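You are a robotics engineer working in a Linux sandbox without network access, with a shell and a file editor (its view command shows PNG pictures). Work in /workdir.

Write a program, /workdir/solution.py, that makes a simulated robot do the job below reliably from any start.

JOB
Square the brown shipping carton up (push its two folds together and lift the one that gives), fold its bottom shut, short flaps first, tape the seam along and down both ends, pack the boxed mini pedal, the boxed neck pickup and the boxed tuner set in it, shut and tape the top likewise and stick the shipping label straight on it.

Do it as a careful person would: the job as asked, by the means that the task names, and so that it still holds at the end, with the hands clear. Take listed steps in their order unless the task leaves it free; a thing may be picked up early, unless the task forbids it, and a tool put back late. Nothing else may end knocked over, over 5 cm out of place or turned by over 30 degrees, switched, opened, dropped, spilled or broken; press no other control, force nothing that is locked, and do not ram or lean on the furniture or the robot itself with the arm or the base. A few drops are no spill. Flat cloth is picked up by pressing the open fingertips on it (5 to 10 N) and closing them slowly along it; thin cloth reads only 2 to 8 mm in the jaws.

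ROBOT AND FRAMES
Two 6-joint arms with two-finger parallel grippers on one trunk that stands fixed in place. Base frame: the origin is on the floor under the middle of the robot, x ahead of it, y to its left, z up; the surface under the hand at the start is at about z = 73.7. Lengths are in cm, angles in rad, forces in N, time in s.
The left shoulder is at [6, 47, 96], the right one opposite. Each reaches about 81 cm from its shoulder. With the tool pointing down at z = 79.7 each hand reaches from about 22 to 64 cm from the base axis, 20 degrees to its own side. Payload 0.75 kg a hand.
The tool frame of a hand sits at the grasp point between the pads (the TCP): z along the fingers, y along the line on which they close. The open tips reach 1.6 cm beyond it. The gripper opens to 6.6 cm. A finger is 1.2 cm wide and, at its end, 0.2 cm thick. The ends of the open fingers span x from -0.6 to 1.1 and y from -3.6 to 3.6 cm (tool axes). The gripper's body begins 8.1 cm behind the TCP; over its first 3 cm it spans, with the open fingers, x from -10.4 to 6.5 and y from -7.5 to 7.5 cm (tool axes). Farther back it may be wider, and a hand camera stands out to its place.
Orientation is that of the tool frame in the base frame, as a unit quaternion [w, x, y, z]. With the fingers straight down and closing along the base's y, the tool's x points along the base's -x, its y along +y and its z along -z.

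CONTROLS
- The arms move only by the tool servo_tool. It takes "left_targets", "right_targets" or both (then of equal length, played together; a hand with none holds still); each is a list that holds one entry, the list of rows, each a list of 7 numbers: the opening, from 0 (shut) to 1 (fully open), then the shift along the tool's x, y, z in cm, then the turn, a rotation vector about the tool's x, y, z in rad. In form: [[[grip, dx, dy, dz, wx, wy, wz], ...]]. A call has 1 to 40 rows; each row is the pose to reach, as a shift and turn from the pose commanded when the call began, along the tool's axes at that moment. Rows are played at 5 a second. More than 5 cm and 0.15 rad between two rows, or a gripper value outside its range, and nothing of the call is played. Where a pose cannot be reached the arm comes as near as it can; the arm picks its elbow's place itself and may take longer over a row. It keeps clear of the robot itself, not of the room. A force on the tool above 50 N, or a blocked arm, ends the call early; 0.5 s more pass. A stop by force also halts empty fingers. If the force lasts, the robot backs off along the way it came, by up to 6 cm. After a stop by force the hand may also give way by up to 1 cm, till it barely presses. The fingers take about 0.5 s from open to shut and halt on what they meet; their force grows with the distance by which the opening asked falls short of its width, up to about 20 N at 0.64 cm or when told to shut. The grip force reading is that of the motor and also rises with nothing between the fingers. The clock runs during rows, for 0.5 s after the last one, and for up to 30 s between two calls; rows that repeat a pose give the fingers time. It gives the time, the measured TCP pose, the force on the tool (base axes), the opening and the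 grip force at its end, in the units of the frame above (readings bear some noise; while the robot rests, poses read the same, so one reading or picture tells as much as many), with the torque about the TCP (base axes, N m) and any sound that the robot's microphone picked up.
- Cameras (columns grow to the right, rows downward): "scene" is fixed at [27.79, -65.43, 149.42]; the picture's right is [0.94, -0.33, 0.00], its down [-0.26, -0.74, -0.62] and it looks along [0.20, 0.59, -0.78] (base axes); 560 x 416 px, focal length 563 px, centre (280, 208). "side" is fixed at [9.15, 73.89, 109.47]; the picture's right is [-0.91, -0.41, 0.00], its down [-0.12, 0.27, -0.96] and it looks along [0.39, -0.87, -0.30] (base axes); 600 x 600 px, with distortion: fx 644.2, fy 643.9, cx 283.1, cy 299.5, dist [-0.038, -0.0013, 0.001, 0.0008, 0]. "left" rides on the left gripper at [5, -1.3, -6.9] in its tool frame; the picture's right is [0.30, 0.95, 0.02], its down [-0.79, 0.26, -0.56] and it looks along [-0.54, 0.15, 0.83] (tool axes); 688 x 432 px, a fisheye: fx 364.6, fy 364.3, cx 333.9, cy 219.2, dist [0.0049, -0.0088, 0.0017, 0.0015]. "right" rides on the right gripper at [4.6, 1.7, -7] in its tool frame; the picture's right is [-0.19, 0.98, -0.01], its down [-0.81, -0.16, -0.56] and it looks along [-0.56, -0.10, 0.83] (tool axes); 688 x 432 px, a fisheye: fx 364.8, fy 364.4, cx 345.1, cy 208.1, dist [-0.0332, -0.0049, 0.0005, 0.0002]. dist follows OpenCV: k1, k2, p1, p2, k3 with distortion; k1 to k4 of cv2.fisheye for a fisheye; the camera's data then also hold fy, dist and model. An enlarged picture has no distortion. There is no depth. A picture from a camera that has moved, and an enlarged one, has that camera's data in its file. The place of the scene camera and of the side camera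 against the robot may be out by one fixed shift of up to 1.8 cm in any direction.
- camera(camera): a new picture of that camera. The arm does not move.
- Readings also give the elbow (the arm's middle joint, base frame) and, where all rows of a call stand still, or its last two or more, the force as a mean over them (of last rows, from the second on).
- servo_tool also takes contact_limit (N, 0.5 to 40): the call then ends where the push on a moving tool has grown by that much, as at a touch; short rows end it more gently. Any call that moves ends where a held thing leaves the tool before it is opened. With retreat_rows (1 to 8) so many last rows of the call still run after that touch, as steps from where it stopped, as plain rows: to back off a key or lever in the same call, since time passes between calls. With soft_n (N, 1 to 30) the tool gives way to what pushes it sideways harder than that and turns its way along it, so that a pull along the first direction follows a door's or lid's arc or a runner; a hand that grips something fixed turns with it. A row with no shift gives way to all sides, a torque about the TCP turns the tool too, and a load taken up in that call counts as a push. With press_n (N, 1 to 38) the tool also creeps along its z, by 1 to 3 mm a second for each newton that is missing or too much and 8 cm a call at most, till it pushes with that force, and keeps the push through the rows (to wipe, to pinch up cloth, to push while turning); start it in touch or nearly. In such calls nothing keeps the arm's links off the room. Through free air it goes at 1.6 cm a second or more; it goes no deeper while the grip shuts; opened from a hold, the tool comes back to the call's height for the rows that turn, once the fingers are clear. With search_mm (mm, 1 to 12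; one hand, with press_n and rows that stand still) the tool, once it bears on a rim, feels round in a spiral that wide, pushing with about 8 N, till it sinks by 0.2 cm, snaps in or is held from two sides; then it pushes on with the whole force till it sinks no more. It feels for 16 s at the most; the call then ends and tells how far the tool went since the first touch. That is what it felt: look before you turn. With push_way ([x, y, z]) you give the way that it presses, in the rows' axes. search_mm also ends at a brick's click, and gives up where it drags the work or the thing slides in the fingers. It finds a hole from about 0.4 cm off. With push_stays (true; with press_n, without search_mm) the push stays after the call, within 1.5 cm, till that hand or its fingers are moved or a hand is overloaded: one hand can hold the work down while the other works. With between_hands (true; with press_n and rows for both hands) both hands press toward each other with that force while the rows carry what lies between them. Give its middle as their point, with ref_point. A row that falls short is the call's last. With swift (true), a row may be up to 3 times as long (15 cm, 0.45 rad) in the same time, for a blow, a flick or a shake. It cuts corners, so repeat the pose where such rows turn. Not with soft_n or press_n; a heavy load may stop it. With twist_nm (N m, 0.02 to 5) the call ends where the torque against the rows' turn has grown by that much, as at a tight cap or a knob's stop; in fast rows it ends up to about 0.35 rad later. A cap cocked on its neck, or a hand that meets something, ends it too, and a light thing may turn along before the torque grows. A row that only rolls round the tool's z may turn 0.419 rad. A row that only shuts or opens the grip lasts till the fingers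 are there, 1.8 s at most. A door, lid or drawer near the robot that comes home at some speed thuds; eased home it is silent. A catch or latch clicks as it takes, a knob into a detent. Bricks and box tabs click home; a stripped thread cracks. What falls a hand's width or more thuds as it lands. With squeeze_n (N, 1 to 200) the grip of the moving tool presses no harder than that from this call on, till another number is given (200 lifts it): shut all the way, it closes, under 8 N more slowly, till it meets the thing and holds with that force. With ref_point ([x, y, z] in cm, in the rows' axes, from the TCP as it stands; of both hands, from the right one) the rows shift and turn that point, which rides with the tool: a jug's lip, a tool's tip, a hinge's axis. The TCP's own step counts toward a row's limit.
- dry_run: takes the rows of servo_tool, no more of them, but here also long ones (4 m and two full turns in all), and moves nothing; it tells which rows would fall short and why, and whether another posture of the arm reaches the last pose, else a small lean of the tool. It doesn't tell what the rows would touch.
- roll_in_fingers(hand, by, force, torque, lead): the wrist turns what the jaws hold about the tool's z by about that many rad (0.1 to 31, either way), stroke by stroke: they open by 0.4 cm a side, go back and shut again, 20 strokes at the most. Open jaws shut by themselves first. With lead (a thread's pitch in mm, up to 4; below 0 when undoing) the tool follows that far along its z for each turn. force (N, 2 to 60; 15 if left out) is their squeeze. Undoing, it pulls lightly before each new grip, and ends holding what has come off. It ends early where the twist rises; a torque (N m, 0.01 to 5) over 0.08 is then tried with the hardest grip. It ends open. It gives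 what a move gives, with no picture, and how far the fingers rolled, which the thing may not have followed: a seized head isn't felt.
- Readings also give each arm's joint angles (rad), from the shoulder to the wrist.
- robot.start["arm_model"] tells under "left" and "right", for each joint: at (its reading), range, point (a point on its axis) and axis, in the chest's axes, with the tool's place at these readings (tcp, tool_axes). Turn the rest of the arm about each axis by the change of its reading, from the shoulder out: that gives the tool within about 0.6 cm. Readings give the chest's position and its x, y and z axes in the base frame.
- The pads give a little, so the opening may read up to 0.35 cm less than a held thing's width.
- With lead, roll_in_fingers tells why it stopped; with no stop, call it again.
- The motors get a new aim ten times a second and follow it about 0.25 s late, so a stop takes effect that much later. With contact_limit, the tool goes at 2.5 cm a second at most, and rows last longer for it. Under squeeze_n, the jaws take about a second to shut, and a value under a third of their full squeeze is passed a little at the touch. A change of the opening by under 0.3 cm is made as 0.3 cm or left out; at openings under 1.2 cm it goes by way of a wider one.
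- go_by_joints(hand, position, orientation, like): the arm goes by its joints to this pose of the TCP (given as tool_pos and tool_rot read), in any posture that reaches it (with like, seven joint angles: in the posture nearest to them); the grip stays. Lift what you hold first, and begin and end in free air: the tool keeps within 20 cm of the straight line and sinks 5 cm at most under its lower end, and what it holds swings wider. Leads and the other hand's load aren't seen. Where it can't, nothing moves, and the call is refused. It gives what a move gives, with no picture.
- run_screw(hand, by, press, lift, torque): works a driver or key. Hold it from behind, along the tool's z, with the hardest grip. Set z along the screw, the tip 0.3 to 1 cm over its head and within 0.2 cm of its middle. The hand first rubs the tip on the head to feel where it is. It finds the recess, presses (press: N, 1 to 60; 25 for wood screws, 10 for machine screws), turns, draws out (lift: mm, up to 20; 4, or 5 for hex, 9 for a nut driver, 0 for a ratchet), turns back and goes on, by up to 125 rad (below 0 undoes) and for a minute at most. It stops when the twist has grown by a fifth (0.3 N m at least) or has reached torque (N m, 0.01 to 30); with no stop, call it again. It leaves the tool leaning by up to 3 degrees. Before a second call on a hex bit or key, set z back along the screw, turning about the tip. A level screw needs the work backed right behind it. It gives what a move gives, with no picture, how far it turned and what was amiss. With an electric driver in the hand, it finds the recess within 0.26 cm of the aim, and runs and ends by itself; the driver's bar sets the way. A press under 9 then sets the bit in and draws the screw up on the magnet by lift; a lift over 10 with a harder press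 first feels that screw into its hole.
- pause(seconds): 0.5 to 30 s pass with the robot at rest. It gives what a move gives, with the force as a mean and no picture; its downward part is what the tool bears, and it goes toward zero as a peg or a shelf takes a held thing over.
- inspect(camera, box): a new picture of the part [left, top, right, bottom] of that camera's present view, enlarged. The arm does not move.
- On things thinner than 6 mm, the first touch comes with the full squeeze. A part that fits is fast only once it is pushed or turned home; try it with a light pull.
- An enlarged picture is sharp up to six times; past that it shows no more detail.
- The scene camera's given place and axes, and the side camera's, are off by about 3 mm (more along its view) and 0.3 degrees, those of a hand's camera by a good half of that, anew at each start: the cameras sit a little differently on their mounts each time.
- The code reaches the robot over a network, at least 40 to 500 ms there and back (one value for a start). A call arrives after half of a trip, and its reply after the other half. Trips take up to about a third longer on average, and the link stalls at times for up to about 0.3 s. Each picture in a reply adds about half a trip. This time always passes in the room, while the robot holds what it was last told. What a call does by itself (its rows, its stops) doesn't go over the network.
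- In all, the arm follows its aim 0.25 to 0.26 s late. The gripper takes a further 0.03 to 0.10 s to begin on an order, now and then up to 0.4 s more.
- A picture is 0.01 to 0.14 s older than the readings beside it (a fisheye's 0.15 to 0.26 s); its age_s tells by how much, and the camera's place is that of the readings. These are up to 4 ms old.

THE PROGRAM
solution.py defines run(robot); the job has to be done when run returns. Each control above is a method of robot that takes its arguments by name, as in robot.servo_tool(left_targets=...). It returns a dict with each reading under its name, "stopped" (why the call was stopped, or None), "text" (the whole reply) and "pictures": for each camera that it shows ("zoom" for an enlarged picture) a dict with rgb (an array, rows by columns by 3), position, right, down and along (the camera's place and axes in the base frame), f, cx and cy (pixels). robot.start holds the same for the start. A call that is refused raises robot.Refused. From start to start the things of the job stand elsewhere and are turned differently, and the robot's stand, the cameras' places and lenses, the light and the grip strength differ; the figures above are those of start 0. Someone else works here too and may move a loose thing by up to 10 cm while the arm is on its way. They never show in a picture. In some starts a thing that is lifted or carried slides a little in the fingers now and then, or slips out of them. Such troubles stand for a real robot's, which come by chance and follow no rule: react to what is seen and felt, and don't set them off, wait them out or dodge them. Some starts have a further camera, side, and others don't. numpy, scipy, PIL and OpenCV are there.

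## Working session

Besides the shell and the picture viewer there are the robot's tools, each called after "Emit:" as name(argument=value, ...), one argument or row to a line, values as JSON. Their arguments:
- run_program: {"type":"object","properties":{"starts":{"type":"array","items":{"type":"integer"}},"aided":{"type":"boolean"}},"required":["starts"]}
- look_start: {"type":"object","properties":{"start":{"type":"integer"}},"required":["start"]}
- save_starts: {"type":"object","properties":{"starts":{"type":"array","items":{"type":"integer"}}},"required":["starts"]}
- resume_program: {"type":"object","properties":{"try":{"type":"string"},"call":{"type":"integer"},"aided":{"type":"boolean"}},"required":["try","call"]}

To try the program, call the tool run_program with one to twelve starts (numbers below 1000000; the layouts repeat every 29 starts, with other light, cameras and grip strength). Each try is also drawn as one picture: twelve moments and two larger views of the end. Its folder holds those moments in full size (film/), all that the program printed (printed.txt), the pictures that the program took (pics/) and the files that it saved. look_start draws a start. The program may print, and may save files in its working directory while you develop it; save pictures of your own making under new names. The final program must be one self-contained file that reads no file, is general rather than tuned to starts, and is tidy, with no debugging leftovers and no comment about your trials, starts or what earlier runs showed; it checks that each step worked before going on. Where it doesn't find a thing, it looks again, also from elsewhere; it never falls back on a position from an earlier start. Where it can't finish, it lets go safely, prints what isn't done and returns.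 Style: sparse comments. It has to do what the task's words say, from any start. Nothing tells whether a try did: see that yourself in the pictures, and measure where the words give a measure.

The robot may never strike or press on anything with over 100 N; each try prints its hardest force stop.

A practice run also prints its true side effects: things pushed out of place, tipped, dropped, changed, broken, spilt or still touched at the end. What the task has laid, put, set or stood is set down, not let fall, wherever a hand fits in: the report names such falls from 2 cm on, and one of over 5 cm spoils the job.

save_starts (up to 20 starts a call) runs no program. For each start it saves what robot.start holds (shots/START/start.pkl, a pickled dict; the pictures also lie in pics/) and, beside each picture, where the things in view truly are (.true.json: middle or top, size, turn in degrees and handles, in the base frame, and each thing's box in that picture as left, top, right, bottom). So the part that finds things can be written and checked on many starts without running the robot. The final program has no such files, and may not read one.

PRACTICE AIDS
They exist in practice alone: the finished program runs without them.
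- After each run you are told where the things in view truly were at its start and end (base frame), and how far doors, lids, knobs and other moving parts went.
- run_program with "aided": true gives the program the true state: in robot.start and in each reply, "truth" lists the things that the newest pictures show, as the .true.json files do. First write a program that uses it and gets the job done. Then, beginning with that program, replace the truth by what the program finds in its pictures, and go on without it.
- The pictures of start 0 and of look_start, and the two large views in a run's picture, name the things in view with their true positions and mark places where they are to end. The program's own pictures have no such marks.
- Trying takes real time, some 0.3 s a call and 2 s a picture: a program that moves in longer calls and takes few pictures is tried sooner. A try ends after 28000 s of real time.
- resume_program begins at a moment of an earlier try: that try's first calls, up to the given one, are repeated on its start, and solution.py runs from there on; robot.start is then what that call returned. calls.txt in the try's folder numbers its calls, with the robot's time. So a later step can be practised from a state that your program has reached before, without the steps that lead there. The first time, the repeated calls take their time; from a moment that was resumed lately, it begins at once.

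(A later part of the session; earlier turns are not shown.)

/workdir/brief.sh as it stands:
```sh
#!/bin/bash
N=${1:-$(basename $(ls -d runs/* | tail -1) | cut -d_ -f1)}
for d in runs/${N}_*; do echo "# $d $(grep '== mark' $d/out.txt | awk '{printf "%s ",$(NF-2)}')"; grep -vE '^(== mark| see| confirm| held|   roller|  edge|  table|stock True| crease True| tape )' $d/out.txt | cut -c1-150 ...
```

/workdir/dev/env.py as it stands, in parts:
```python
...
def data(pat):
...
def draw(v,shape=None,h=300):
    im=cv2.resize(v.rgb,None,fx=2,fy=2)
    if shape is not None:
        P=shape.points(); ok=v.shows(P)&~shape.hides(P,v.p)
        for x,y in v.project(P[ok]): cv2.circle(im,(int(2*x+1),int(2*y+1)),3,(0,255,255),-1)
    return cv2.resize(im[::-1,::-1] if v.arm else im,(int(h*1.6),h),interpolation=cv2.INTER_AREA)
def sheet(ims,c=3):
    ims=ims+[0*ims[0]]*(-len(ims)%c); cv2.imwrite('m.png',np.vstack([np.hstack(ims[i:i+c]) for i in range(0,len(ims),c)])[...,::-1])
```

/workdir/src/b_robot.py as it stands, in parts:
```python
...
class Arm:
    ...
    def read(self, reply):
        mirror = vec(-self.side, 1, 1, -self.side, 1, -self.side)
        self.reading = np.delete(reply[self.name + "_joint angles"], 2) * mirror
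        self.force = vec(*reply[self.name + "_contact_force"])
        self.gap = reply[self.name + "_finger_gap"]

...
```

Emit:
run_program(
  starts=[0,1,2,3,4,5,6,7],
  aided=true,
)

```text
start 0: the program ran to its end; ended at 94 s after 47 calls; force stops 0; side effects: none; picture: runs/088_start0/film.png
truly, at the start (base frame, cm): brown shipping carton middle [40.6, -9.1, 73.9], turned -88.0 degrees; boxed mini pedal middle [27.8, 24.4, 75.8], turned -79.0 degrees; brown shipping carton inside top [36.1, -9.2, 82.6], turned -88.0 degrees; boxed neck pickup middle [37.1, 18.2, 75.5], turned -86.0 degrees; boxed tuner set middle [45.3, 23.0, 75.6], turned -74.0 degrees; shipping label middle [54.8, 27.2, 81.2], turned -87.0 degrees; brown shipping carton left bottom flap middle [31.5, -5.8, 74.6], turned to 0.0 degrees (shut 90.0, open 0.0); power plug middle [43.6, 30.7, 74.2], turned -105.0 degrees; brown shipping carton left wall middle [40.5, -5.6, 74.6], turned to 2.0 degrees (shut 90.0, open 0.0); brown shipping carton front bottom flap middle [31.2, -9.4, 73.9], turned to 0.0 degrees (shut 90.0, open 0.0); label feeder middle [57.4, 27.3, 77.5], turned -87.0 degrees; power lead middle [35.0, 37.4, 74.0]; brown shipping carton left top flap middle [49.4, -5.3, 74.6], turned to 0.0 degrees (shut 90.0, open 0.0); brown shipping carton front top flap middle [49.9, -8.8, 73.9], turned to 0.0 degrees (shut 90.0, open 0.0); power plug middle [45.9, 42.8, 74.2], turned -71.0 degrees; brown shipping carton back bottom flap middle [31.7, -26.3, 74.9], turned to 0.0 degrees (shut 90.0, open 0.0)
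truly, at the end (base frame, cm): brown shipping carton middle [40.6, -9.1, 73.9], turned -88.0 degrees; boxed mini pedal middle [27.8, 24.4, 75.8], turned -79.0 degrees; brown shipping carton inside top [36.1, -9.2, 82.6], turned -88.0 degrees; boxed neck pickup middle [37.1, 18.1, 75.5], turned -86.0 degrees; boxed tuner set middle [45.8, 23.0, 75.6], turned -75.0 degrees; shipping label middle [54.8, 27.2, 81.2], turned -87.0 degrees; power plug middle [43.6, 30.7, 74.2], turned -105.0 degrees; label feeder middle [57.4, 27.3, 77.5], turned -87.0 degrees; power lead middle [35.0, 37.4, 74.0]; power plug middle [45.9, 42.8, 74.2], turned -71.0 degrees; patch plug middle [40.9, 46.7, 74.4], turned -85.0 degrees; patch lead middle [30.7, 48.3, 74.1]; patch plug middle [40.4, 51.8, 74.4], turned -85.0 degrees; brown shipping carton left wall middle [40.5, -5.6, 74.6], turned to 2.0 degrees (shut 90.0, open 0.0); brown shipping carton left top flap middle [49.4, -5.3, 74.6], turned to 0.0 degrees (shut 90.0, open 0.0); brown shipping carton left bottom flap middle [31.5, -5.8, 74.6], turned to 0.0 degrees (shut 90.0, open 0.0)
truly, parts that move: brown shipping carton left bottom flap turns from 90 (shut) to 0 (open) degrees: 0 at the start, 0 to 0 on the way, 0 at the end; brown shipping carton left wall turns from 90 (shut) to 0 (open) degrees: 2 at the start, 2 to 2 on the way, 2 at the end; brown shipping carton front bottom flap turns from 90 (shut) to 0 (open) degrees: 0 at the start, 0 to 0 on the way, 0 at the end; brown shipping carton left top flap turns from 90 (shut) to 0 (open) degrees: 0 at the start, 0 to 0 on the way, 0 at the end; brown shipping carton front top flap turns from 90 (shut) to 0 (open) degrees: 0 at the start, 0 to 0 on the way, 0 at the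 end; brown shipping carton back bottom flap turns from 90 (shut) to 0 (open) degrees: 0 at the start, 0 to 0 on the way, 0 at the end; brown shipping carton right bottom flap turns from 90 (shut) to 0 (open) degrees: -0 at the start, -0 to -0 on the way, -0 at the end; brown shipping carton back wall turns from 90 (shut) to 0 (open) degrees: 178 at the start, 178 to 178 on the way, 178 at the end

start 1: the program ran to its end; ended at 743 s after 343 calls; force stops 0; side effects: none; picture: runs/088_start1/film.png
truly, at the start (base frame, cm): boxed mini pedal middle [36.4, 24.5, 75.8], turned 64.0 degrees; brown shipping carton inside top [42.6, -8.6, 82.6], turned -94.0 degrees; boxed neck pickup middle [46.5, 20.7, 75.5], turned -5.0 degrees; boxed tuner set middle [43.4, 9.6, 75.6], turned -107.0 degrees; shipping label middle [65.6, 14.4, 81.3], turned -94.0 degrees; brown shipping carton back bottom flap middle [36.6, -25.2, 74.9], turned to 0.0 degrees (shut 90.0, open 0.0); brown shipping carton front bottom flap middle [37.7, -8.3, 73.9], turned to 0.0 degrees (shut 90.0, open 0.0); brown shipping carton back wall middle [45.9, -25.9, 74.9], turned to 178.0 degrees (shut 90.0, open 0.0); brown shipping carton right bottom flap middle [36.7, -28.8, 74.2], turned to -0.0 degrees (shut 90.0, open 0.0); brown shipping carton left bottom flap middle [38.3, -4.8, 74.6], turned to 0.0 degrees (shut 90.0, open 0.0); brown shipping carton right wall middle [45.7, -29.4, 74.2], turned to 2.0 degrees (shut 90.0, open 0.0); brown shipping carton left wall middle [47.3, -5.4, 74.6], turned to 2.0 degrees (shut 90.0, open 0.0); brown shipping carton back top flap middle [55.3, -26.5, 74.9], turned to 0.0 degrees (shut 90.0, open 0.0); brown shipping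 carton front top flap middle [56.4, -9.5, 73.9], turned to 0.0 degrees (shut 90.0, open 0.0); brown shipping carton right top flap middle [54.7, -30.0, 74.2], turned to -0.0 degrees (shut 90.0, open 0.0); brown shipping carton left top flap middle [56.3, -6.0, 74.6], turned to 0.0 degrees (shut 90.0, open 0.0)
truly, at the end (base frame, cm): brown shipping carton middle [29.3, -3.7, 79.0], turned 91.0 degrees; boxed mini pedal middle [36.4, 24.5, 75.8], turned 64.0 degrees; brown shipping carton inside top [37.9, -3.5, 74.5], turned 91.0 degrees; boxed neck pickup middle [32.2, -3.2, 76.3], turned -88.0 degrees; boxed tuner set middle [55.0, 29.6, 75.6], turned 12.0 degrees; shipping label middle [65.6, 14.4, 81.3], turned -94.0 degrees; power lead middle [38.8, 34.9, 74.0]; power plug middle [47.6, 35.8, 74.3], turned -112.0 degrees; power plug middle [49.7, 32.9, 74.3], turned -84.0 degrees; brown shipping carton right top flap middle [37.8, 9.0, 88.0], turned to 0.0 degrees (shut 90.0, open 0.0); brown shipping carton right wall middle [37.8, 9.0, 79.0], turned to 87.7 degrees (shut 90.0, open 0.0); patch plug middle [48.5, 42.9, 74.4], turned -112.0 degrees; brown shipping carton right bottom flap middle [38.0, 4.7, 74.3], turned to 89.9 degrees (shut 90.0, open 0.0); patch lead middle [39.4, 49.7, 74.1]; brown shipping carton back top flap middle [46.6, -2.8, 88.4], turned to -0.2 degrees (shut 90.0, open 0.0); brown shipping carton back wall middle [46.6, -2.8, 79.0], turned to 92.3 degrees (shut 90.0, open 0.0)
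truly, parts that move: brown shipping carton back bottom flap turns from 90 (shut) to 0 (open) degrees: 0 at the start, 0 to 90.3 on the way, 90.2 at the end; brown shipping carton front bottom flap turns from 90 (shut) to 0 (open) degrees: 0 at the start, -0.4 to 90.3 on the way, 90.1 at the end; brown shipping carton back wall turns from 90 (shut) to 0 (open) degrees: 178 at the start, 45 to 178 on the way, 92.3 at the end; brown shipping carton right bottom flap turns from 90 (shut) to 0 (open) degrees: -0 at the start, -0.1 to 149.3 on the way, 89.9 at the end; brown shipping carton left bottom flap turns from 90 (shut) to 0 (open) degrees: 0 at the start, 0 to 149.6 on the way, 89.9 at the end; brown shipping carton right wall turns from 90 (shut) to 0 (open) degrees: 2 at the start, 2 to 135 on the way, 87.7 at the end; brown shipping carton left wall turns from 90 (shut) to 0 (open) degrees: 2 at the start, 2 to 135 on the way, 87.7 at the end; brown shipping carton back top flap turns from 90 (shut) to 0 (open) degrees: 0 at the start, -0.7 to 6.8 on the way, -0.2 at the end

start 2: the program ran to its end; ended at 639 s after 361 calls; force stops 3, the hardest at 50 N; side effects: none; picture: runs/088_start2/film.png
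truly, at the start (base frame, cm): brown shipping carton middle [42.6, -10.9, 73.9], turned -100.0 degrees; boxed mini pedal middle [33.5, 19.7, 75.9], turned -99.0 degrees; brown shipping carton inside top [38.2, -10.1, 82.6], turned -100.0 degrees; boxed neck pickup middle [50.5, 23.7, 75.6], turned 85.0 degrees; boxed tuner set middle [41.8, 20.6, 75.7], turned 70.0 degrees; shipping label middle [61.8, 20.1, 81.3], turned -74.0 degrees; brown shipping carton left bottom flap middle [34.3, -5.8, 74.6], turned to 0.0 degrees (shut 90.0, open 0.0); brown shipping carton front bottom flap middle [33.3, -9.2, 73.9], turned to 0.0 degrees (shut 90.0, open 0.0); brown shipping carton left wall middle [43.2, -7.4, 74.6], turned to 2.0 degrees (shut 90.0, open 0.0); brown shipping carton back bottom flap middle [30.3, -25.9, 74.9], turned to 0.0 degrees (shut 90.0, open 0.0); brown shipping carton right bottom flap middle [30.0, -29.4, 74.2], turned to -0.0 degrees (shut 90.0, open 0.0); brown shipping carton back wall middle [39.5, -27.6, 74.9], turned to 178.0 degrees (shut 90.0, open 0.0); brown shipping carton left top flap middle [52.0, -9.1, 74.6], turned to 0.0 degrees (shut 90.0, open 0.0); brown shipping carton front top flap middle [51.8, -12.6, 73.9], turned to 0.0 degrees (shut 90.0, open 0.0); power lead middle [42.6, 35.1, 74.0]; brown shipping carton right wall middle [38.9, -31.1, 74.2], turned to 2.0 degrees (shut 90.0, open 0.0)
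truly, at the end (base frame, cm): brown shipping carton middle [40.5, -17.7, 87.4], turned -11.0 degrees; boxed mini pedal middle [33.5, 19.7, 75.9], turned -99.0 degrees; brown shipping carton inside top [42.2, -9.2, 91.9], turned -11.0 degrees; boxed neck pickup middle [50.5, 23.7, 75.6], turned 85.0 degrees; boxed tuner set middle [41.8, 20.6, 75.7], turned 70.0 degrees; shipping label middle [61.8, 20.1, 81.3], turned -74.0 degrees; brown shipping carton front bottom flap middle [41.3, -13.5, 92.5], turned to 90.2 degrees (shut 90.0, open 0.0); brown shipping carton back bottom flap middle [43.6, -5.1, 92.5], turned to 90.3 degrees (shut 90.0, open 0.0); brown shipping carton back wall middle [44.5, -0.8, 87.4], turned to 92.2 degrees (shut 90.0, open 0.0); brown shipping carton left bottom flap middle [34.7, -7.9, 92.1], turned to 90.0 degrees (shut 90.0, open 0.0); brown shipping carton left wall middle [30.5, -6.9, 87.4], turned to 87.8 degrees (shut 90.0, open 0.0); brown shipping carton right bottom flap middle [50.2, -10.6, 92.1], turned to 90.0 degrees (shut 90.0, open 0.0); brown shipping carton front top flap middle [40.5, -17.7, 78.0], turned to 0.8 degrees (shut 90.0, open 0.0); brown shipping carton back top flap middle [44.5, -0.9, 78.0], turned to 1.5 degrees (shut 90.0, open 0.0); red tape gun middle [48.4, -52.7, 76.7], turned 22.0 degrees; brown shipping carton right wall middle [54.5, -11.6, 87.4], turned to 87.8 degrees (shut 90.0, open 0.0)
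truly, parts that move: brown shipping carton left bottom flap turns from 90 (shut) to 0 (open) degrees: 0 at the start, 0 to 149 on the way, 90 at the end; brown shipping carton front bottom flap turns from 90 (shut) to 0 (open) degrees: 0 at the start, -0.6 to 90.3 on the way, 90.2 at the end; brown shipping carton left wall turns from 90 (shut) to 0 (open) degrees: 2 at the start, 2 to 135 on the way, 87.8 at the end; brown shipping carton back bottom flap turns from 90 (shut) to 0 (open) degrees: 0 at the start, 0 to 90.3 on the way, 90.3 at the end; brown shipping carton right bottom flap turns from 90 (shut) to 0 (open) degrees: -0 at the start, -0 to 149.1 on the way, 90 at the end; brown shipping carton back wall turns from 90 (shut) to 0 (open) degrees: 178 at the start, 45 to 178 on the way, 92.2 at the end; brown shipping carton left top flap turns from 90 (shut) to 0 (open) degrees: 0 at the start, 0 to 0 on the way, -0 at the end; brown shipping carton front top flap turns from 90 (shut) to 0 (open) degrees: 0 at the start, -2.5 to 2.1 on the way, 0.8 at the end

start 3: the program ran to its end; ended at 1470 s after 683 calls; force stops 0; side effects: none; picture: runs/088_start3/film.png
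truly, at the start (base frame, cm): brown shipping carton middle [32.7, -7.9, 74.5], turned -90.0 degrees; boxed mini pedal middle [46.7, 23.7, 76.4], turned 76.0 degrees; brown shipping carton inside top [28.2, -7.9, 83.2], turned -90.0 degrees; boxed neck pickup middle [30.2, 18.5, 76.1], turned -103.0 degrees; boxed tuner set middle [38.3, 25.1, 76.2], turned -98.0 degrees; shipping label middle [59.7, 22.0, 81.8], turned -62.0 degrees; power plug middle [46.8, 33.1, 74.9], turned -111.0 degrees; power lead middle [36.9, 36.9, 74.6]; label feeder middle [62.0, 23.2, 78.1], turned -62.0 degrees; power plug middle [47.1, 40.7, 74.9], turned -71.0 degrees; brown shipping carton left bottom flap middle [23.7, -4.4, 75.2], turned to 0.0 degrees (shut 90.0, open 0.0); brown shipping carton left wall middle [32.7, -4.4, 75.2], turned to 2.0 degrees (shut 90.0, open 0.0); patch plug middle [43.7, 48.7, 75.0], turned -68.0 degrees; brown shipping carton front bottom flap middle [23.3, -7.9, 74.5], turned to 0.0 degrees (shut 90.0, open 0.0); patch lead middle [33.4, 46.7, 74.7]; brown shipping carton left top flap middle [41.7, -4.4, 75.2], turned to 0.0 degrees (shut 90.0, open 0.0)
truly, at the end (base frame, cm): brown shipping carton middle [38.0, -14.6, 79.5], turned 152.0 degrees; boxed mini pedal middle [43.4, -4.3, 76.8], turned 62.0 degrees; brown shipping carton inside top [42.1, -7.0, 75.1], turned 152.0 degrees; boxed neck pickup middle [39.0, -11.6, 76.8], turned 156.0 degrees; boxed tuner set middle [42.7, -5.0, 80.8], turned 61.0 degrees; shipping label middle [41.1, -8.4, 84.8], turned -123.0 degrees; power lead middle [36.9, 36.9, 74.6]; brown shipping carton front top flap middle [40.0, -10.8, 84.6], turned to 90.2 degrees (shut 90.0, open 0.0); patch lead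 middle [33.4, 46.7, 74.7]; power plug middle [46.8, 33.1, 74.9], turned -111.0 degrees; red tape gun middle [45.9, -47.8, 77.2], turned 45.0 degrees; power plug middle [47.1, 40.7, 74.9], turned -71.0 degrees; patch plug middle [43.7, 48.7, 75.0], turned -68.0 degrees; brown shipping carton left top flap middle [48.7, -10.7, 84.2], turned to 90.0 degrees (shut 90.0, open 0.0); patch plug middle [42.1, 51.8, 75.0], turned -74.0 degrees; brown shipping carton right top flap middle [35.0, -3.0, 84.2], turned to 90.0 degrees (shut 90.0, open 0.0)
truly, parts that move: brown shipping carton left bottom flap turns from 90 (shut) to 0 (open) degrees: 0 at the start, 0 to 149.6 on the way, 89.7 at the end; brown shipping carton left wall turns from 90 (shut) to 0 (open) degrees: 2 at the start, 2 to 135 on the way, 87.7 at the end; brown shipping carton front bottom flap turns from 90 (shut) to 0 (open) degrees: 0 at the start, -0.7 to 90.3 on the way, 90 at the end; brown shipping carton left top flap turns from 90 (shut) to 0 (open) degrees: 0 at the start, 0 to 150.2 on the way, 90 at the end; brown shipping carton back wall turns from 90 (shut) to 0 (open) degrees: 178 at the start, 45 to 178 on the way, 92.3 at the end; brown shipping carton back bottom flap turns from 90 (shut) to 0 (open) degrees: 0 at the start, 0 to 90.3 on the way, 90 at the end; brown shipping carton right wall turns from 90 (shut) to 0 (open) degrees: 2 at the start, 2 to 135 on the way, 87.7 at the end; brown shipping carton right bottom flap turns from 90 (shut) to 0 (open) degrees: -0 at the start, -0 to 148.8 on the way, 89.7 at the end

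start 4: the program ran to its end; ended at 843 s after 424 calls; force stops 0; side effects: none; picture: runs/088_start4/film.png
truly, at the start (base frame, cm): brown shipping carton middle [40.8, -17.7, 73.3], turned -92.0 degrees; boxed mini pedal middle [40.5, 7.2, 75.2], turned 84.0 degrees; brown shipping carton inside top [36.3, -17.6, 82.0], turned -92.0 degrees; boxed neck pickup middle [48.1, 7.7, 74.9], turned 80.0 degrees; boxed tuner set middle [31.6, 3.6, 75.0], turned -103.0 degrees; shipping label middle [59.3, 8.2, 80.6], turned -78.0 degrees; brown shipping carton left wall middle [40.9, -14.2, 74.0], turned to 2.0 degrees (shut 90.0, open 0.0); brown shipping carton left bottom flap middle [31.9, -13.9, 74.0], turned to 0.0 degrees (shut 90.0, open 0.0); brown shipping carton front bottom flap middle [31.4, -17.4, 73.3], turned to 0.0 degrees (shut 90.0, open 0.0); brown shipping carton back wall middle [40.1, -34.7, 74.3], turned to 178.0 degrees (shut 90.0, open 0.0); brown shipping carton back bottom flap middle [30.7, -34.3, 74.3], turned to 0.0 degrees (shut 90.0, open 0.0); power lead middle [42.1, 26.2, 73.4]; brown shipping carton left top flap middle [49.9, -14.6, 74.0], turned to 0.0 degrees (shut 90.0, open 0.0); brown shipping carton front top flap middle [50.1, -18.1, 73.3], turned to 0.0 degrees (shut 90.0, open 0.0); brown shipping carton right wall middle [40.0, -38.2, 73.6], turned to 2.0 degrees (shut 90.0, open 0.0); brown shipping carton right bottom flap middle [31.0, -37.9, 73.6], turned to -0.0 degrees (shut 90.0, open 0.0)
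truly, at the end (base frame, cm): brown shipping carton middle [38.7, -14.7, 86.8], turned -22.0 degrees; boxed mini pedal middle [35.8, 31.6, 75.2], turned -156.0 degrees; brown shipping carton inside top [42.0, -6.6, 91.2], turned -22.0 degrees; boxed neck pickup middle [44.9, 17.9, 74.9], turned -13.0 degrees; boxed tuner set middle [32.0, 19.7, 75.0], turned -13.0 degrees; shipping label middle [59.3, 8.2, 80.6], turned -78.0 degrees; brown shipping carton front bottom flap middle [40.4, -10.7, 91.8], turned to 90.2 degrees (shut 90.0, open 0.0); brown shipping carton left bottom flap middle [35.0, -3.9, 91.4], turned to 90.0 degrees (shut 90.0, open 0.0); brown shipping carton back bottom flap middle [44.3, -2.8, 91.8], turned to 90.3 degrees (shut 90.0, open 0.0); brown shipping carton back wall middle [45.9, 1.2, 86.8], turned to 92.3 degrees (shut 90.0, open 0.0); brown shipping carton left wall middle [31.0, -2.2, 86.8], turned to 87.7 degrees (shut 90.0, open 0.0); brown shipping carton right bottom flap middle [49.7, -9.6, 91.4], turned to 90.0 degrees (shut 90.0, open 0.0); power lead middle [42.1, 26.2, 73.4]; brown shipping carton right wall middle [53.6, -11.3, 86.8], turned to 87.7 degrees (shut 90.0, open 0.0); brown shipping carton front top flap middle [38.7, -14.7, 77.4], turned to 0.2 degrees (shut 90.0, open 0.0); power plug middle [52.3, 25.9, 73.7], turned -68.0 degrees
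truly, parts that move: brown shipping carton left wall turns from 90 (shut) to 0 (open) degrees: 2 at the start, 2 to 135 on the way, 87.7 at the end; brown shipping carton left bottom flap turns from 90 (shut) to 0 (open) degrees: 0 at the start, 0 to 150.6 on the way, 90 at the end; brown shipping carton front bottom flap turns from 90 (shut) to 0 (open) degrees: 0 at the start, -0.7 to 90.3 on the way, 90.2 at the end; brown shipping carton back wall turns from 90 (shut) to 0 (open) degrees: 178 at the start, 45 to 178 on the way, 92.3 at the end; brown shipping carton back bottom flap turns from 90 (shut) to 0 (open) degrees: 0 at the start, 0 to 90.3 on the way, 90.3 at the end; brown shipping carton left top flap turns from 90 (shut) to 0 (open) degrees: 0 at the start, 0 to 0 on the way, -0 at the end; brown shipping carton front top flap turns from 90 (shut) to 0 (open) degrees: 0 at the start, -1.3 to 2.4 on the way, 0.2 at the end; brown shipping carton right wall turns from 90 (shut) to 0 (open) degrees: 2 at the start, 2 to 135 on the way, 87.7 at the end

start 5: the program ran to its end; ended at 683 s after 361 calls; force stops 0; side effects: ship gun on the floor; picture: runs/088_start5/film.png
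truly, at the start (base frame, cm): brown shipping carton middle [44.2, -4.5, 73.7], turned -84.0 degrees; boxed mini pedal middle [27.8, 12.7, 75.6], turned 100.0 degrees; brown shipping carton inside top [39.8, -5.0, 82.3], turned -84.0 degrees; boxed neck pickup middle [36.8, 19.0, 75.3], turned -87.0 degrees; boxed tuner set middle [44.1, 14.5, 75.4], turned -96.0 degrees; shipping label middle [58.5, 21.7, 81.0], turned -84.0 degrees; brown shipping carton front bottom flap middle [34.9, -5.5, 73.7], turned to 0.0 degrees (shut 90.0, open 0.0); brown shipping carton left bottom flap middle [34.9, -2.0, 74.3], turned to 0.0 degrees (shut 90.0, open 0.0); brown shipping carton back bottom flap middle [36.7, -22.4, 74.6], turned to 0.0 degrees (shut 90.0, open 0.0); brown shipping carton left wall middle [43.8, -1.0, 74.3], turned to 2.0 degrees (shut 90.0, open 0.0); brown shipping carton back wall middle [46.1, -21.4, 74.6], turned to 178.0 degrees (shut 90.0, open 0.0); brown shipping carton right bottom flap middle [37.5, -25.9, 74.0], turned to -0.0 degrees (shut 90.0, open 0.0); brown shipping carton right wall middle [46.4, -24.9, 74.0], turned to 2.0 degrees (shut 90.0, open 0.0); power lead middle [34.4, 37.5, 74.1]; brown shipping carton left top flap middle [52.8, 0.0, 74.3], turned to 0.0 degrees (shut 90.0, open 0.0); brown shipping carton front top flap middle [53.5, -3.5, 73.7], turned to 0.0 degrees (shut 90.0, open 0.0)
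truly, at the end (base frame, cm): brown shipping carton middle [37.3, -13.8, 87.1], turned -24.0 degrees; boxed mini pedal middle [48.8, 36.4, 75.6], turned 153.0 degrees; brown shipping carton inside top [40.8, -5.9, 91.6], turned -24.0 degrees; boxed neck pickup middle [36.8, 22.2, 75.3], turned -73.0 degrees; boxed tuner set middle [43.9, 26.4, 75.4], turned 103.0 degrees; shipping label middle [58.5, 21.7, 81.0], turned -84.0 degrees; brown shipping carton front bottom flap middle [38.2, -11.7, 95.8], turned to 33.0 degrees (shut 90.0, open 0.0); brown shipping carton right bottom flap middle [48.3, -9.1, 91.9], turned to 88.9 degrees (shut 90.0, open 0.0); brown shipping carton back bottom flap middle [43.5, -1.4, 94.8], turned to 53.2 degrees (shut 90.0, open 0.0); brown shipping carton left bottom flap middle [33.8, -2.9, 91.9], turned to 89.3 degrees (shut 90.0, open 0.0); brown shipping carton right wall middle [52.2, -11.0, 87.1], turned to 87.9 degrees (shut 90.0, open 0.0); brown shipping carton back wall middle [44.9, 1.8, 87.1], turned to 92.1 degrees (shut 90.0, open 0.0); brown shipping carton left wall middle [29.9, -1.0, 87.1], turned to 87.9 degrees (shut 90.0, open 0.0); brown shipping carton front top flap middle [37.3, -13.8, 77.7], turned to 0.0 degrees (shut 90.0, open 0.0); brown shipping carton right top flap middle [52.2, -11.0, 78.1], turned to -0.0 degrees (shut 90.0, open 0.0); brown shipping carton back top flap middle [44.9, 1.7, 77.7], turned to 0.6 degrees (shut 90.0, open 0.0)
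truly, parts that move: brown shipping carton front bottom flap turns from 90 (shut) to 0 (open) degrees: 0 at the start, -0.5 to 70.3 on the way, 33 at the end; brown shipping carton left bottom flap turns from 90 (shut) to 0 (open) degrees: 0 at the start, 0 to 149.5 on the way, 89.3 at the end; brown shipping carton back bottom flap turns from 90 (shut) to 0 (open) degrees: 0 at the start, 0 to 90.3 on the way, 53.2 at the end; brown shipping carton left wall turns from 90 (shut) to 0 (open) degrees: 2 at the start, 2 to 135 on the way, 87.9 at the end; brown shipping carton back wall turns from 90 (shut) to 0 (open) degrees: 178 at the start, 45 to 178 on the way, 92.1 at the end; brown shipping carton right bottom flap turns from 90 (shut) to 0 (open) degrees: -0 at the start, -0 to 148.7 on the way, 88.9 at the end; brown shipping carton right wall turns from 90 (shut) to 0 (open) degrees: 2 at the start, 2 to 135 on the way, 87.9 at the end; brown shipping carton left top flap turns from 90 (shut) to 0 (open) degrees: 0 at the start, 0 to 0 on the way, -0 at the end

start 6: the program ran to its end; ended at 1273 s after 681 calls; force stops 0; side effects: none; picture: runs/088_start6/film.png
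truly, at the start (base frame, cm): brown shipping carton middle [43.5, -14.8, 73.3], turned -95.0 degrees; boxed mini pedal middle [52.1, 8.9, 75.2], turned -95.0 degrees; brown shipping carton inside top [39.0, -14.5, 81.9], turned -95.0 degrees; boxed neck pickup middle [43.3, 10.1, 74.9], turned -87.0 degrees; boxed tuner set middle [34.6, 19.1, 75.0], turned 65.0 degrees; shipping label middle [62.4, 8.2, 80.6], turned -95.0 degrees; brown shipping carton left bottom flap middle [34.8, -10.6, 74.0], turned to 0.0 degrees (shut 90.0, open 0.0); brown shipping carton front bottom flap middle [34.1, -14.1, 73.3], turned to 0.0 degrees (shut 90.0, open 0.0); brown shipping carton left wall middle [43.8, -11.3, 74.0], turned to 2.0 degrees (shut 90.0, open 0.0); brown shipping carton back bottom flap middle [32.7, -31.0, 74.3], turned to 0.0 degrees (shut 90.0, open 0.0); brown shipping carton back wall middle [42.1, -31.7, 74.3], turned to 178.0 degrees (shut 90.0, open 0.0); brown shipping carton right bottom flap middle [32.8, -34.5, 73.6], turned to -0.0 degrees (shut 90.0, open 0.0); brown shipping carton left top flap middle [52.7, -12.0, 74.0], turned to 0.0 degrees (shut 90.0, open 0.0); brown shipping carton front top flap middle [52.8, -15.6, 73.3], turned to 0.0 degrees (shut 90.0, open 0.0); brown shipping carton right wall middle [41.8, -35.3, 73.6], turned to 2.0 degrees (shut 90.0, open 0.0); brown shipping carton back top flap middle [51.4, -32.5, 74.3], turned to 0.0 degrees (shut 90.0, open 0.0)
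truly, at the end (base frame, cm): brown shipping carton middle [38.8, -11.8, 78.3], turned 160.0 degrees; boxed mini pedal middle [41.6, -0.4, 75.5], turned 73.0 degrees; brown shipping carton inside top [41.7, -3.6, 73.9], turned 160.0 degrees; boxed neck pickup middle [41.1, -9.1, 75.5], turned -19.0 degrees; boxed tuner set middle [32.9, 2.4, 76.3], turned -107.0 degrees; shipping label middle [62.4, 8.2, 80.6], turned -95.0 degrees; brown shipping carton front top flap middle [39.1, -10.7, 87.6], turned to 14.7 degrees (shut 90.0, open 0.0); brown shipping carton back top flap middle [42.9, 1.5, 86.0], turned to 53.4 degrees (shut 90.0, open 0.0); power lead middle [39.3, 28.9, 73.4]; brown shipping carton right top flap middle [34.1, -0.7, 83.0], turned to 90.0 degrees (shut 90.0, open 0.0); power plug middle [49.0, 26.8, 73.6], turned -94.0 degrees; brown shipping carton back wall middle [44.1, 4.8, 78.3], turned to 92.3 degrees (shut 90.0, open 0.0); patch lead middle [40.4, 38.8, 73.5]; power plug middle [49.6, 29.0, 73.6], turned -91.0 degrees; brown shipping carton left top flap middle [48.8, -6.3, 83.0], turned to 90.0 degrees (shut 90.0, open 0.0); brown shipping carton right wall middle [30.0, 0.7, 78.3], turned to 87.7 degrees (shut 90.0, open 0.0)
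truly, parts that move: brown shipping carton left bottom flap turns from 90 (shut) to 0 (open) degrees: 0 at the start, 0 to 149.1 on the way, 89.7 at the end; brown shipping carton front bottom flap turns from 90 (shut) to 0 (open) degrees: 0 at the start, -0.1 to 90.3 on the way, 90 at the end; brown shipping carton left wall turns from 90 (shut) to 0 (open) degrees: 2 at the start, 2 to 135 on the way, 87.7 at the end; brown shipping carton back bottom flap turns from 90 (shut) to 0 (open) degrees: 0 at the start, 0 to 90.3 on the way, 90 at the end; brown shipping carton back wall turns from 90 (shut) to 0 (open) degrees: 178 at the start, 45 to 178 on the way, 92.3 at the end; brown shipping carton right bottom flap turns from 90 (shut) to 0 (open) degrees: -0 at the start, -0 to 148.1 on the way, 89.7 at the end; brown shipping carton left top flap turns from 90 (shut) to 0 (open) degrees: 0 at the start, 0 to 150 on the way, 90 at the end; brown shipping carton front top flap turns from 90 (shut) to 0 (open) degrees: 0 at the start, -2.5 to 71.9 on the way, 14.7 at the end

start 7: the program ran to its end; ended at 846 s after 432 calls; force stops 2, the hardest at 50 N; side effects: none; picture: runs/088_start7/film.png
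truly, at the start (base frame, cm): brown shipping carton middle [42.2, 1.3, 74.8], turned -84.0 degrees; boxed mini pedal middle [37.8, 21.4, 76.8], turned 126.0 degrees; brown shipping carton inside top [37.8, 0.9, 83.5], turned -84.0 degrees; boxed neck pickup middle [39.3, 31.8, 76.5], turned -31.0 degrees; boxed tuner set middle [27.2, 24.8, 76.6], turned 110.0 degrees; shipping label middle [56.7, 27.4, 82.2], turned -84.0 degrees; brown shipping carton front bottom flap middle [32.9, 0.4, 74.8], turned to 0.0 degrees (shut 90.0, open 0.0); brown shipping carton left bottom flap middle [32.9, 3.9, 75.5], turned to 0.0 degrees (shut 90.0, open 0.0); brown shipping carton back bottom flap middle [34.5, -16.5, 75.8], turned to 0.0 degrees (shut 90.0, open 0.0); brown shipping carton back wall middle [43.8, -15.6, 75.8], turned to 178.0 degrees (shut 90.0, open 0.0); brown shipping carton left wall middle [41.9, 4.8, 75.5], turned to 2.0 degrees (shut 90.0, open 0.0); brown shipping carton right bottom flap middle [35.2, -20.0, 75.1], turned to -0.0 degrees (shut 90.0, open 0.0); brown shipping carton right wall middle [44.2, -19.1, 75.1], turned to 2.0 degrees (shut 90.0, open 0.0); power plug middle [43.4, 40.9, 75.2], turned -95.0 degrees; brown shipping carton front top flap middle [51.5, 2.2, 74.8], turned to 0.0 degrees (shut 90.0, open 0.0); brown shipping carton left top flap middle [50.8, 5.7, 75.5], turned to 0.0 degrees (shut 90.0, open 0.0)
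truly, at the end (base frame, cm): brown shipping carton middle [42.2, -16.7, 88.3], turned -18.0 degrees; boxed mini pedal middle [48.8, 38.1, 76.8], turned -143.0 degrees; brown shipping carton inside top [44.9, -8.5, 92.8], turned -18.0 degrees; boxed neck pickup middle [42.8, 28.3, 76.5], turned -52.0 degrees; boxed tuner set middle [27.2, 24.8, 76.6], turned 110.0 degrees; shipping label middle [56.7, 27.4, 82.2], turned -84.0 degrees; brown shipping carton front bottom flap middle [43.5, -12.6, 93.4], turned to 90.1 degrees (shut 90.0, open 0.0); brown shipping carton back bottom flap middle [46.9, -4.6, 93.4], turned to 90.3 degrees (shut 90.0, open 0.0); brown shipping carton left bottom flap middle [37.7, -6.3, 93.0], turned to 90.0 degrees (shut 90.0, open 0.0); brown shipping carton back wall middle [48.2, -0.4, 88.3], turned to 92.3 degrees (shut 90.0, open 0.0); brown shipping carton left wall middle [33.6, -4.8, 88.3], turned to 87.7 degrees (shut 90.0, open 0.0); brown shipping carton right bottom flap middle [52.7, -10.9, 93.0], turned to 90.0 degrees (shut 90.0, open 0.0); red tape gun middle [50.7, -39.6, 77.6], turned 23.0 degrees; brown shipping carton right wall middle [56.8, -12.4, 88.3], turned to 87.7 degrees (shut 90.0, open 0.0); brown shipping carton front top flap middle [42.2, -16.7, 78.9], turned to 0.9 degrees (shut 90.0, open 0.0); label feeder middle [59.3, 27.6, 78.4], turned -84.0 degrees
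truly, parts that move: brown shipping carton front bottom flap turns from 90 (shut) to 0 (open) degrees: 0 at the start, -1 to 90.3 on the way, 90.1 at the end; brown shipping carton left bottom flap turns from 90 (shut) to 0 (open) degrees: 0 at the start, 0 to 149 on the way, 90 at the end; brown shipping carton back bottom flap turns from 90 (shut) to 0 (open) degrees: 0 at the start, 0 to 90.3 on the way, 90.3 at the end; brown shipping carton back wall turns from 90 (shut) to 0 (open) degrees: 178 at the start, 45 to 178 on the way, 92.3 at the end; brown shipping carton left wall turns from 90 (shut) to 0 (open) degrees: 2 at the start, 2 to 135 on the way, 87.7 at the end; brown shipping carton right bottom flap turns from 90 (shut) to 0 (open) degrees: -0 at the start, -0 to 148.9 on the way, 90 at the end; brown shipping carton right wall turns from 90 (shut) to 0 (open) degrees: 2 at the start, 2 to 135 on the way, 87.7 at the end; brown shipping carton front top flap turns from 90 (shut) to 0 (open) degrees: 0 at the start, -1.4 to 2.6 on the way, 0.9 at the end
```

```bash
cd /workdir && ./brief.sh
```

```text
# runs/088_start0 27 
Setback: the fingers missed the tuner set
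   at 36 [] l lag=[-0.1 -0.1  0.1] F=[ 1. -0. -7.] r lag=[ 0.1  0.  -0.1] F=[-12. -10.  -5.] [6.6, 6.6]
Setback: the tuner set is out of reach
   at 40 [] l lag=[ 0.1  0.  -0.1] F=[-10.   5.  -4.] r lag=[ 0.1 -0.1 -0. ] F=[-6. -5. -4.] [6.6, 6.6]
Setback: the tuner set is out of reach
   at 43 [] l lag=[-0.   0.3 -0.1] F=[ 3. -2.  5.] r lag=[ 0.2 -0.1 -0.2] F=[-17. -13. -11.] [6.6, 6.6]
Setback: the tuner set is out of reach
   at 46 [] l lag=[ 0.   0.1 -0.2] F=[ 2. -0.  5.] r lag=[ 0.4 -0.  -1. ] F=[-7. -6. -6.] [6.6, 6.6]
   for k,(name,f) in list(enumerate(j.steps()))[k0:last+1]: f(); j.k=k+1; mark(j,name)
                                                             ~^^
  File "solution.py", line 1160, in clear_bench
    self.achieve(lambda: self.park(name), tries=4)
    ~~~~~~~~~~~~^^^^^^^^^^^^^^^^^^^^^^^^^^^^^^^^^^
  File "solution.py", line 1056, in achieve
    raise Failed(reason)
<run_path>.Failed: the tuner set is out of reach

# runs/088_start1 27 41 121 174 253 277 
 taped True [0.58] [(5.9), (6.2)]
Setback: the mini pedal is not where it was
   at 320 [0.22] l lag=[0.  0.  0.2] F=[ 2. -0.  4.] r lag=[ 0.1  0.1 -0.1] F=[8. 1. 4.] [6.6, 6.6]
Setback: the mini pedal is not where it was
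   at 326 [0.3] l lag=[-0.1 -0.1 -0.1] F=[ 2. -0.  4.] r lag=[ 0.1  0.1 -0.1] F=[-4.  0. -6.] [6.6, 6.6]
Setback: the mini pedal is not where it was
   at 331 [0.28] l lag=[0.1 0.1 0.2] F=[ 3. -0.  5.] r lag=[-0.   0.   0.3] F=[-5. -0. -8.] [6.6, 6.6]
Setback: the mini pedal is not where it was
   at 336 [0.33] l lag=[ 0.2 -0.2  0.1] F=[2. 0. 4.] r lag=[-0.1  0.   0.2] F=[-6.  1. -7.] [6.6, 6.6]
Setback: the mini pedal is not where it was
   at 342 [0.29] l lag=[ 0.  -0.   0.1] F=[ 1. -1.  4.] r lag=[-0.2 -0.   0.1] F=[-5.  1. -8.] [6.6, 6.6]
5), (3.2, 2.4))
    ~~~^^^^^^^^^^^^^^^^^^^^^^^^^^^^^^^^^^^^^^^^^^^^^^^^^^^^^^^^^^^^^^^^^^^^^^^^^^^^^^^^^^^^^^^^^^^^^^^^^^^^^^^^^
  File "solution.py", line 1226, in put
    self.achieve(lambda: self.stow(name, turn, route), tries=5)
    ~~~~~~~~~~~~^^^^^^^^^^^^^^^^^^^^^^^^^^^^^^^^^^^^^^^^^^^^^^^
  File "solution.py", line 1056, in achieve
    raise Failed(reason)
<run_path>.Failed: the mini pedal is not where it was

# runs/088_start2 27 27 77 129 
 taped False [] [(5.1), (2.0)]
  STOP 232 3 (right hand): the force on the tool passed its limit at 50 N (the re
  STOP 237 4 (right hand): the force on the tool passed its limit at 50 N (the re
  STOP 242 4 (right hand): the force on the tool passed its limit at 50 N (the re
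  STOP 290 11 (right hand): the held thing left the tool; the commanded pose is n
Setback: a thing slipped out of the fingers
   at 292 [] l lag=[0. 0. 0.] F=[ 0. -0. -1.] r lag=[-0.1  0.  -0.1] F=[-3.  1. -4.] [6.6, 0.0]
 taped False [] [(5.8), (2.0)]
Setback: it did not come out right
   at 345 [] l lag=[-0.1 -0.1 -0.1] F=[ 9. -6.  6.] r lag=[ 0.1 -0.  -0.4] F=[8. 1. 5.] [6.6, 6.6]
 taped False [] [(5.6), (1.9)]
"solution.py", line 1869, in go
    for k,(name,f) in list(enumerate(j.steps()))[k0:last+1]: f(); j.k=k+1; mark(j,name)
                                                             ~^^
  File "solution.py", line 1636, in seal
    self.achieve(run_strip, self.taped)
    ~~~~~~~~~~~~^^^^^^^^^^^^^^^^^^^^^^^
  File "solution.py", line 1056, in achieve
    raise Failed(reason)
<run_path>.Failed: it did not come out right

# runs/088_start3 27 41 94 146 322 346 425 477 635 682 
 taped False [] [(5.9), (1.0)]
 taped True [0.62] [(5.9), (4.0)]
('mini', [0.2, 3.0, 2.5], 0, 0) ('neck', [-0.1, -5.5, 2.5], 5, 0) ('tune', [-0.1, 2.0, 6.5], 0, 0)
 taped False [] [(1.0), (7.0)]
 taped True [0.69] [(5.9), (7.0)]
Setback: the label was not seen in the hand
   at 674 [0.12] l lag=[ 0.2  0.1 -0. ] F=[-5.  7.  2.] r lag=[-0.  -0.  -0.1] F=[8. 6. 4.] [0.0, 6.6]
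 labelled [0.2]
label [ 0.14 -1.74 10.46] -4.9
# runs/088_start4 27 71 124 175 
 taped False [] [(2.0), (1.0)]
 taped False [] [(2.0), (1.0)]
 taped False [] [(6.1), (1.0)]
"solution.py", line 1869, in go
    for k,(name,f) in list(enumerate(j.steps()))[k0:last+1]: f(); j.k=k+1; mark(j,name)
                                                             ~^^
  File "solution.py", line 1636, in seal
    self.achieve(run_strip, self.taped)
    ~~~~~~~~~~~~^^^^^^^^^^^^^^^^^^^^^^^
  File "solution.py", line 1056, in achieve
    raise Failed(reason)
<run_path>.Failed: it did not come out right

# runs/088_start5 27 56 109 161 
  ! 242 ['heard: thud, thud']
  STOP 242 9 (right hand): the held thing left the tool; the commanded pose is no
Setback: a thing slipped out of the fingers
   at 244 [] l lag=[0. 0. 0.] F=[-0.  1. -2.] r lag=[-0. -0. -0.] F=[ 2. -0. -3.] [6.59, 0.0]
 taped False [] []
Setback: the tape gun was not found
   at 291 [] l lag=[ 0.1 -0.   0.1] F=[ 9. -4.  4.] r lag=[ 0.1  0.  -0.2] F=[-12. -11.  -6.] [6.59, 6.59]
Setback: the tape gun was not found
   at 314 [] l lag=[0.  0.1 0. ] F=[ 1. -1. -5.] r lag=[ 0.1  0.1 -0.2] F=[-12. -11.  -6.] [6.59, 6.59]
Setback: the tape gun was not found
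   at 337 [] l lag=[ 0.1 -0.  -0.1] F=[-5.  2. -7.] r lag=[ 0.1  0.1 -0.1] F=[-6. -5. -1.] [6.59, 6.59]
Setback: the tape gun was not found
   at 360 [] l lag=[-0.   0.1  0.2] F=[-6.  1. -8.] r lag=[ 0.1 -0.  -0.2] F=[-7. -7. -3.] [6.59, 6.59]
Setback: the tape gun was not found
   at 361 [] l lag=[0.  0.1 0. ] F=[ -7.   3. -10.] r lag=[ 0.1 -0.1 -0.3] F=[-14. -12.  -9.] [6.59, 6.59]
  self.withdraw()
    ~~~~~~~~~~~~~^^
  File "solution.py", line 1855, in withdraw
    def withdraw(j): record(j,'fail',LAST[-4:]); print('   at',ROB.n,sup(3),ef(j.body),[a.gap for a in j.arms]); FAILS.append(1); assert len(FAILS)<=M
                                                                                                                                         ^^^^^^^^^^^^^
AssertionError

# runs/088_start6 27 56 127 179 256 280 359 412 
 taped True [0.57] [(5.3), (4.2)]
('mini', [-0.3, 2.6, 4.6], -2, 22) ('neck', [0.2, -5.4, 2.7], 2, 0) ('tune', [-0.4, 2.6, 8.9], -2, 22)
 taped False [] [(1.0), (1.0)]
 taped False [] []
 taped False [] []
"solution.py", line 1869, in go
    for k,(name,f) in list(enumerate(j.steps()))[k0:last+1]: f(); j.k=k+1; mark(j,name)
                                                             ~^^
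  File "solution.py", line 1636, in seal
    self.achieve(run_strip, self.taped)
    ~~~~~~~~~~~~^^^^^^^^^^^^^^^^^^^^^^^
  File "solution.py", line 1056, in achieve
    raise Failed(reason)
<run_path>.Failed: it did not come out right

# runs/088_start7 27 56 105 157 
 taped False [] [(6.1), (1.0)]
  STOP 258 4 (right hand): the force on the tool passed its limit at 50 N (the re
  STOP 263 3 (right hand): the force on the tool passed its limit at 50 N (the re
 taped False [] [(6.2), (1.0)]
 taped False [] [(6.0), (1.0)]
"solution.py", line 1869, in go
    for k,(name,f) in list(enumerate(j.steps()))[k0:last+1]: f(); j.k=k+1; mark(j,name)
                                                             ~^^
  File "solution.py", line 1636, in seal
    self.achieve(run_strip, self.taped)
    ~~~~~~~~~~~~^^^^^^^^^^^^^^^^^^^^^^^
  File "solution.py", line 1056, in achieve
    raise Failed(reason)
<run_path>.Failed: it did not come out right
```

```bash
cd /workdir && for s in 1 2 3 4 5 6 7; do echo "# $s"; grep -B1 -E '^( tape |   roller)' runs/088_start$s/out.txt | grep -E '^( tape|   roller| held)' | sed 's/0\././g' | cut -c1-170 | head -6; done; cat > /tmp/a.py <<'E'
exec(open('dev/env.py').read())
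ims=[]
for s in (2,3,4,7):
  for n,d in list(data('088*%d/*ends'%s))[:1]:
    ims+=[draw(v,None,230) for v in d['views']]
sheet(ims,4)
E
python3 /tmp/a.py
```

```text
# 1
 held [.39] [-.1  .  -.1] [ .02  .02 -.03]
   roller err [ .1   .14 -.18]
 tape -.1/-.5 -.2/-.3 .3/.3r .2/.5r .5/.6r 1.4/1.2 -.5/-.5r -.9/-.8r -.3r -.4r .1 -.2 -.1/-.7r .1/-.5 -.2/-.9 -.0/-.7 -.1/-.3r -.1/-.5 -.0/-.4r .1 -.1/-.3S .2/-.1
# 2
 held [.37] [-.1 -.2 -.9] [-.04 -.22 -.  ]
   roller err [-.07  .18  .6 ]
 tape -.1/.1 .1/.4r .0/.1 -.1/.1r .2/.4r 1.4/1.6r -.4/-.1r -.6/-.2r -.3r -.1r -.1r -.1 .1/.1r -.0/.0r -.3/-.1 .1/.3 -.0/.1r -.0/.3 .0/.2 -.0 -.1/.1S .2/.5
 held [.36] [ .1 -.2  .4] [-.08  .04  .02]
   roller err [-.12  .15 -.16]
 tape -.5/-.2 -.7/-.7 -.6/-.8 1.2/1.7r .9/1.2 1.7/2.1 -.2/.0rS -.9/-.5r -.3r -.2r -.1 -.4 .0/.1r .1/.2r -.1/.2 .2/.3 -.4/-.2r -.0/.3 -.1/.2 -.2 .1/.5S .2/.5
# 3
 held [.39] [.2 .2 .5] [-.01  .07  .  ]
   roller err [-.04  .12 -.27]
 tape .0/.1 .1/-.3 .6/.4r .3/.3 .2/.1r 1.1/3.4r -.4/2.8 -.8/2.2 -.4S -.2 -.2 -.1 .0/3.0 -.2/2.6 -.1/2.5 .2/2.9 -.0/2.6 .0/2.8 -.1/2.4 -.0 .0/2.7 -.1 .0/2.7 .1/2.8
 held [.38] [.1 .3 .5] [.01 .04 .  ]
   roller err [-.    .14 -.44]
 tape .1/-.4 -.1/-.1 .6/.4 .4/.2 .1/.2 1.0/1.2r -.7/.0 -.8/-1.0r -.4r -.0r -.1 -.1 -.2/-1.6r -.0/-1.4r -.1/-1.3 .1/-1.2 -.3/-1.3 -.1/-1.2r .0/-1.2 -.0S .2/-.7
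# 4
 held [.45] [-.2 -.3  .4] [ .04  .06 -.02]
   roller err [ .23  .16 -.02]
 tape .1/-.4 .1/-.1 .5/.6r .5/.8 .3/.4 1.2/1.8rS -.7/.2r -.8/-.9r -.4r -.3r -.1 .1 -.0/-.3r -.2/-.7 -.3/-1.0 .1/-.4 -.5/-1.0 -.1/-.8 .2/-.6 .2S .1/-.7
 held [.44] [-.2 -.2  .4] [ .05  .06 -.03]
   roller err [.23 .09 .23]
 tape .0/-.3 .2/.4 .5/.8r .4/.5 .3/.4 1.0/1.5rS -.6/.5r -.8/-.7r -.4r -.3r .2 -.1 -.3/-.5r -.1/-.8 .0/-.9 -.0/-.7 -.4/-.9 -.1/-.9 -.0/-.8 .1S .4/-.3
# 5
 held [.37] [-.1 -.2 -.1] [ .01  .   -.03]
   roller err [ .05  .36 -.21]
 tape .1/.0 .0/-.0 .2/-.1 .3/.2 .2/.2 1.2/1.3 -.5/-.3 -.8/-1.1 -.3 -.1 -.1 .1 -.2/-.3 -.1/-.1 -.1/-.2 -.0/-.3 -.4/-.4 -.3/-.4 .0/-.1 .1 -.1/-.3 -.1 -.0/-.2 .5/.4
# 6
 held [.44] [-.2  .4 -. ] [ .02  .03 -.01]
   roller err [.18 .3  .31]
 tape -.0/.4 .0/.3 .6/.7r .4/.4r .2/.8r .9/1.1r -.5/.1 -.8/-.4r -.3r -.2r -.0r -.2 -.1/-1.0r -.1/-1.0 -.1/-.7 .1/-.5 -.2/-.5r -.0/-1.1 -.1/-1.9 -.1S .3/-1.7
 held [.43] [-.4  .3 -.3] [-.    .02 -.01]
   roller err [.33 .62 .02]
 tape .1/.3 .1/1.1 .3/1.4 .1/1.4 .1/1.4 .1/1.2 -.7/.6 -1.3/-.6 -.6 .4 .1 .7 .0/4.6 .1/1.0 .1/-.3 .3/-.3 -.4/-1.0 .0/-1.1 -.1/-1.3 -.1 .1/-1.1 .0 .1/-1.1 .0/-1.3
# 7
 held [.41] [.1 .  .2] [ .02  .03 -.03]
   roller err [.13 .38 .26]
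 tape -.2/.1 .1/.4 .7/1.0r .4/.7r .5/.8r 1.0/1.4 -.8/.1r -.9/-1.1 -.3rS -.1r -.0 -.1 -.2/-.8 -.0/-.3 -.1/-.3 -.0/-.3 -.3/-.2 -.1/-.1 -.1/-.0 -.1S .4/.6
 held [.42] [ .  -.3  .4] [ .01  .05 -.01]
   roller err [.14 .3  .34]
 tape -.6/-.6 -.8/-.8 1.6/2.1 .9/1.2 .7/1.1 .2/.3r -1.9/-1.5 -1.9/-2.7 .4r .0S .8 .2 -.7/2.2 -.3/2.3 .4/1.7 .3/1.6 -.4/1.6 -.3/1.8 -.1/1.8 -.2 .1/2.1 .0 .1/2.0 .6/2.2
```

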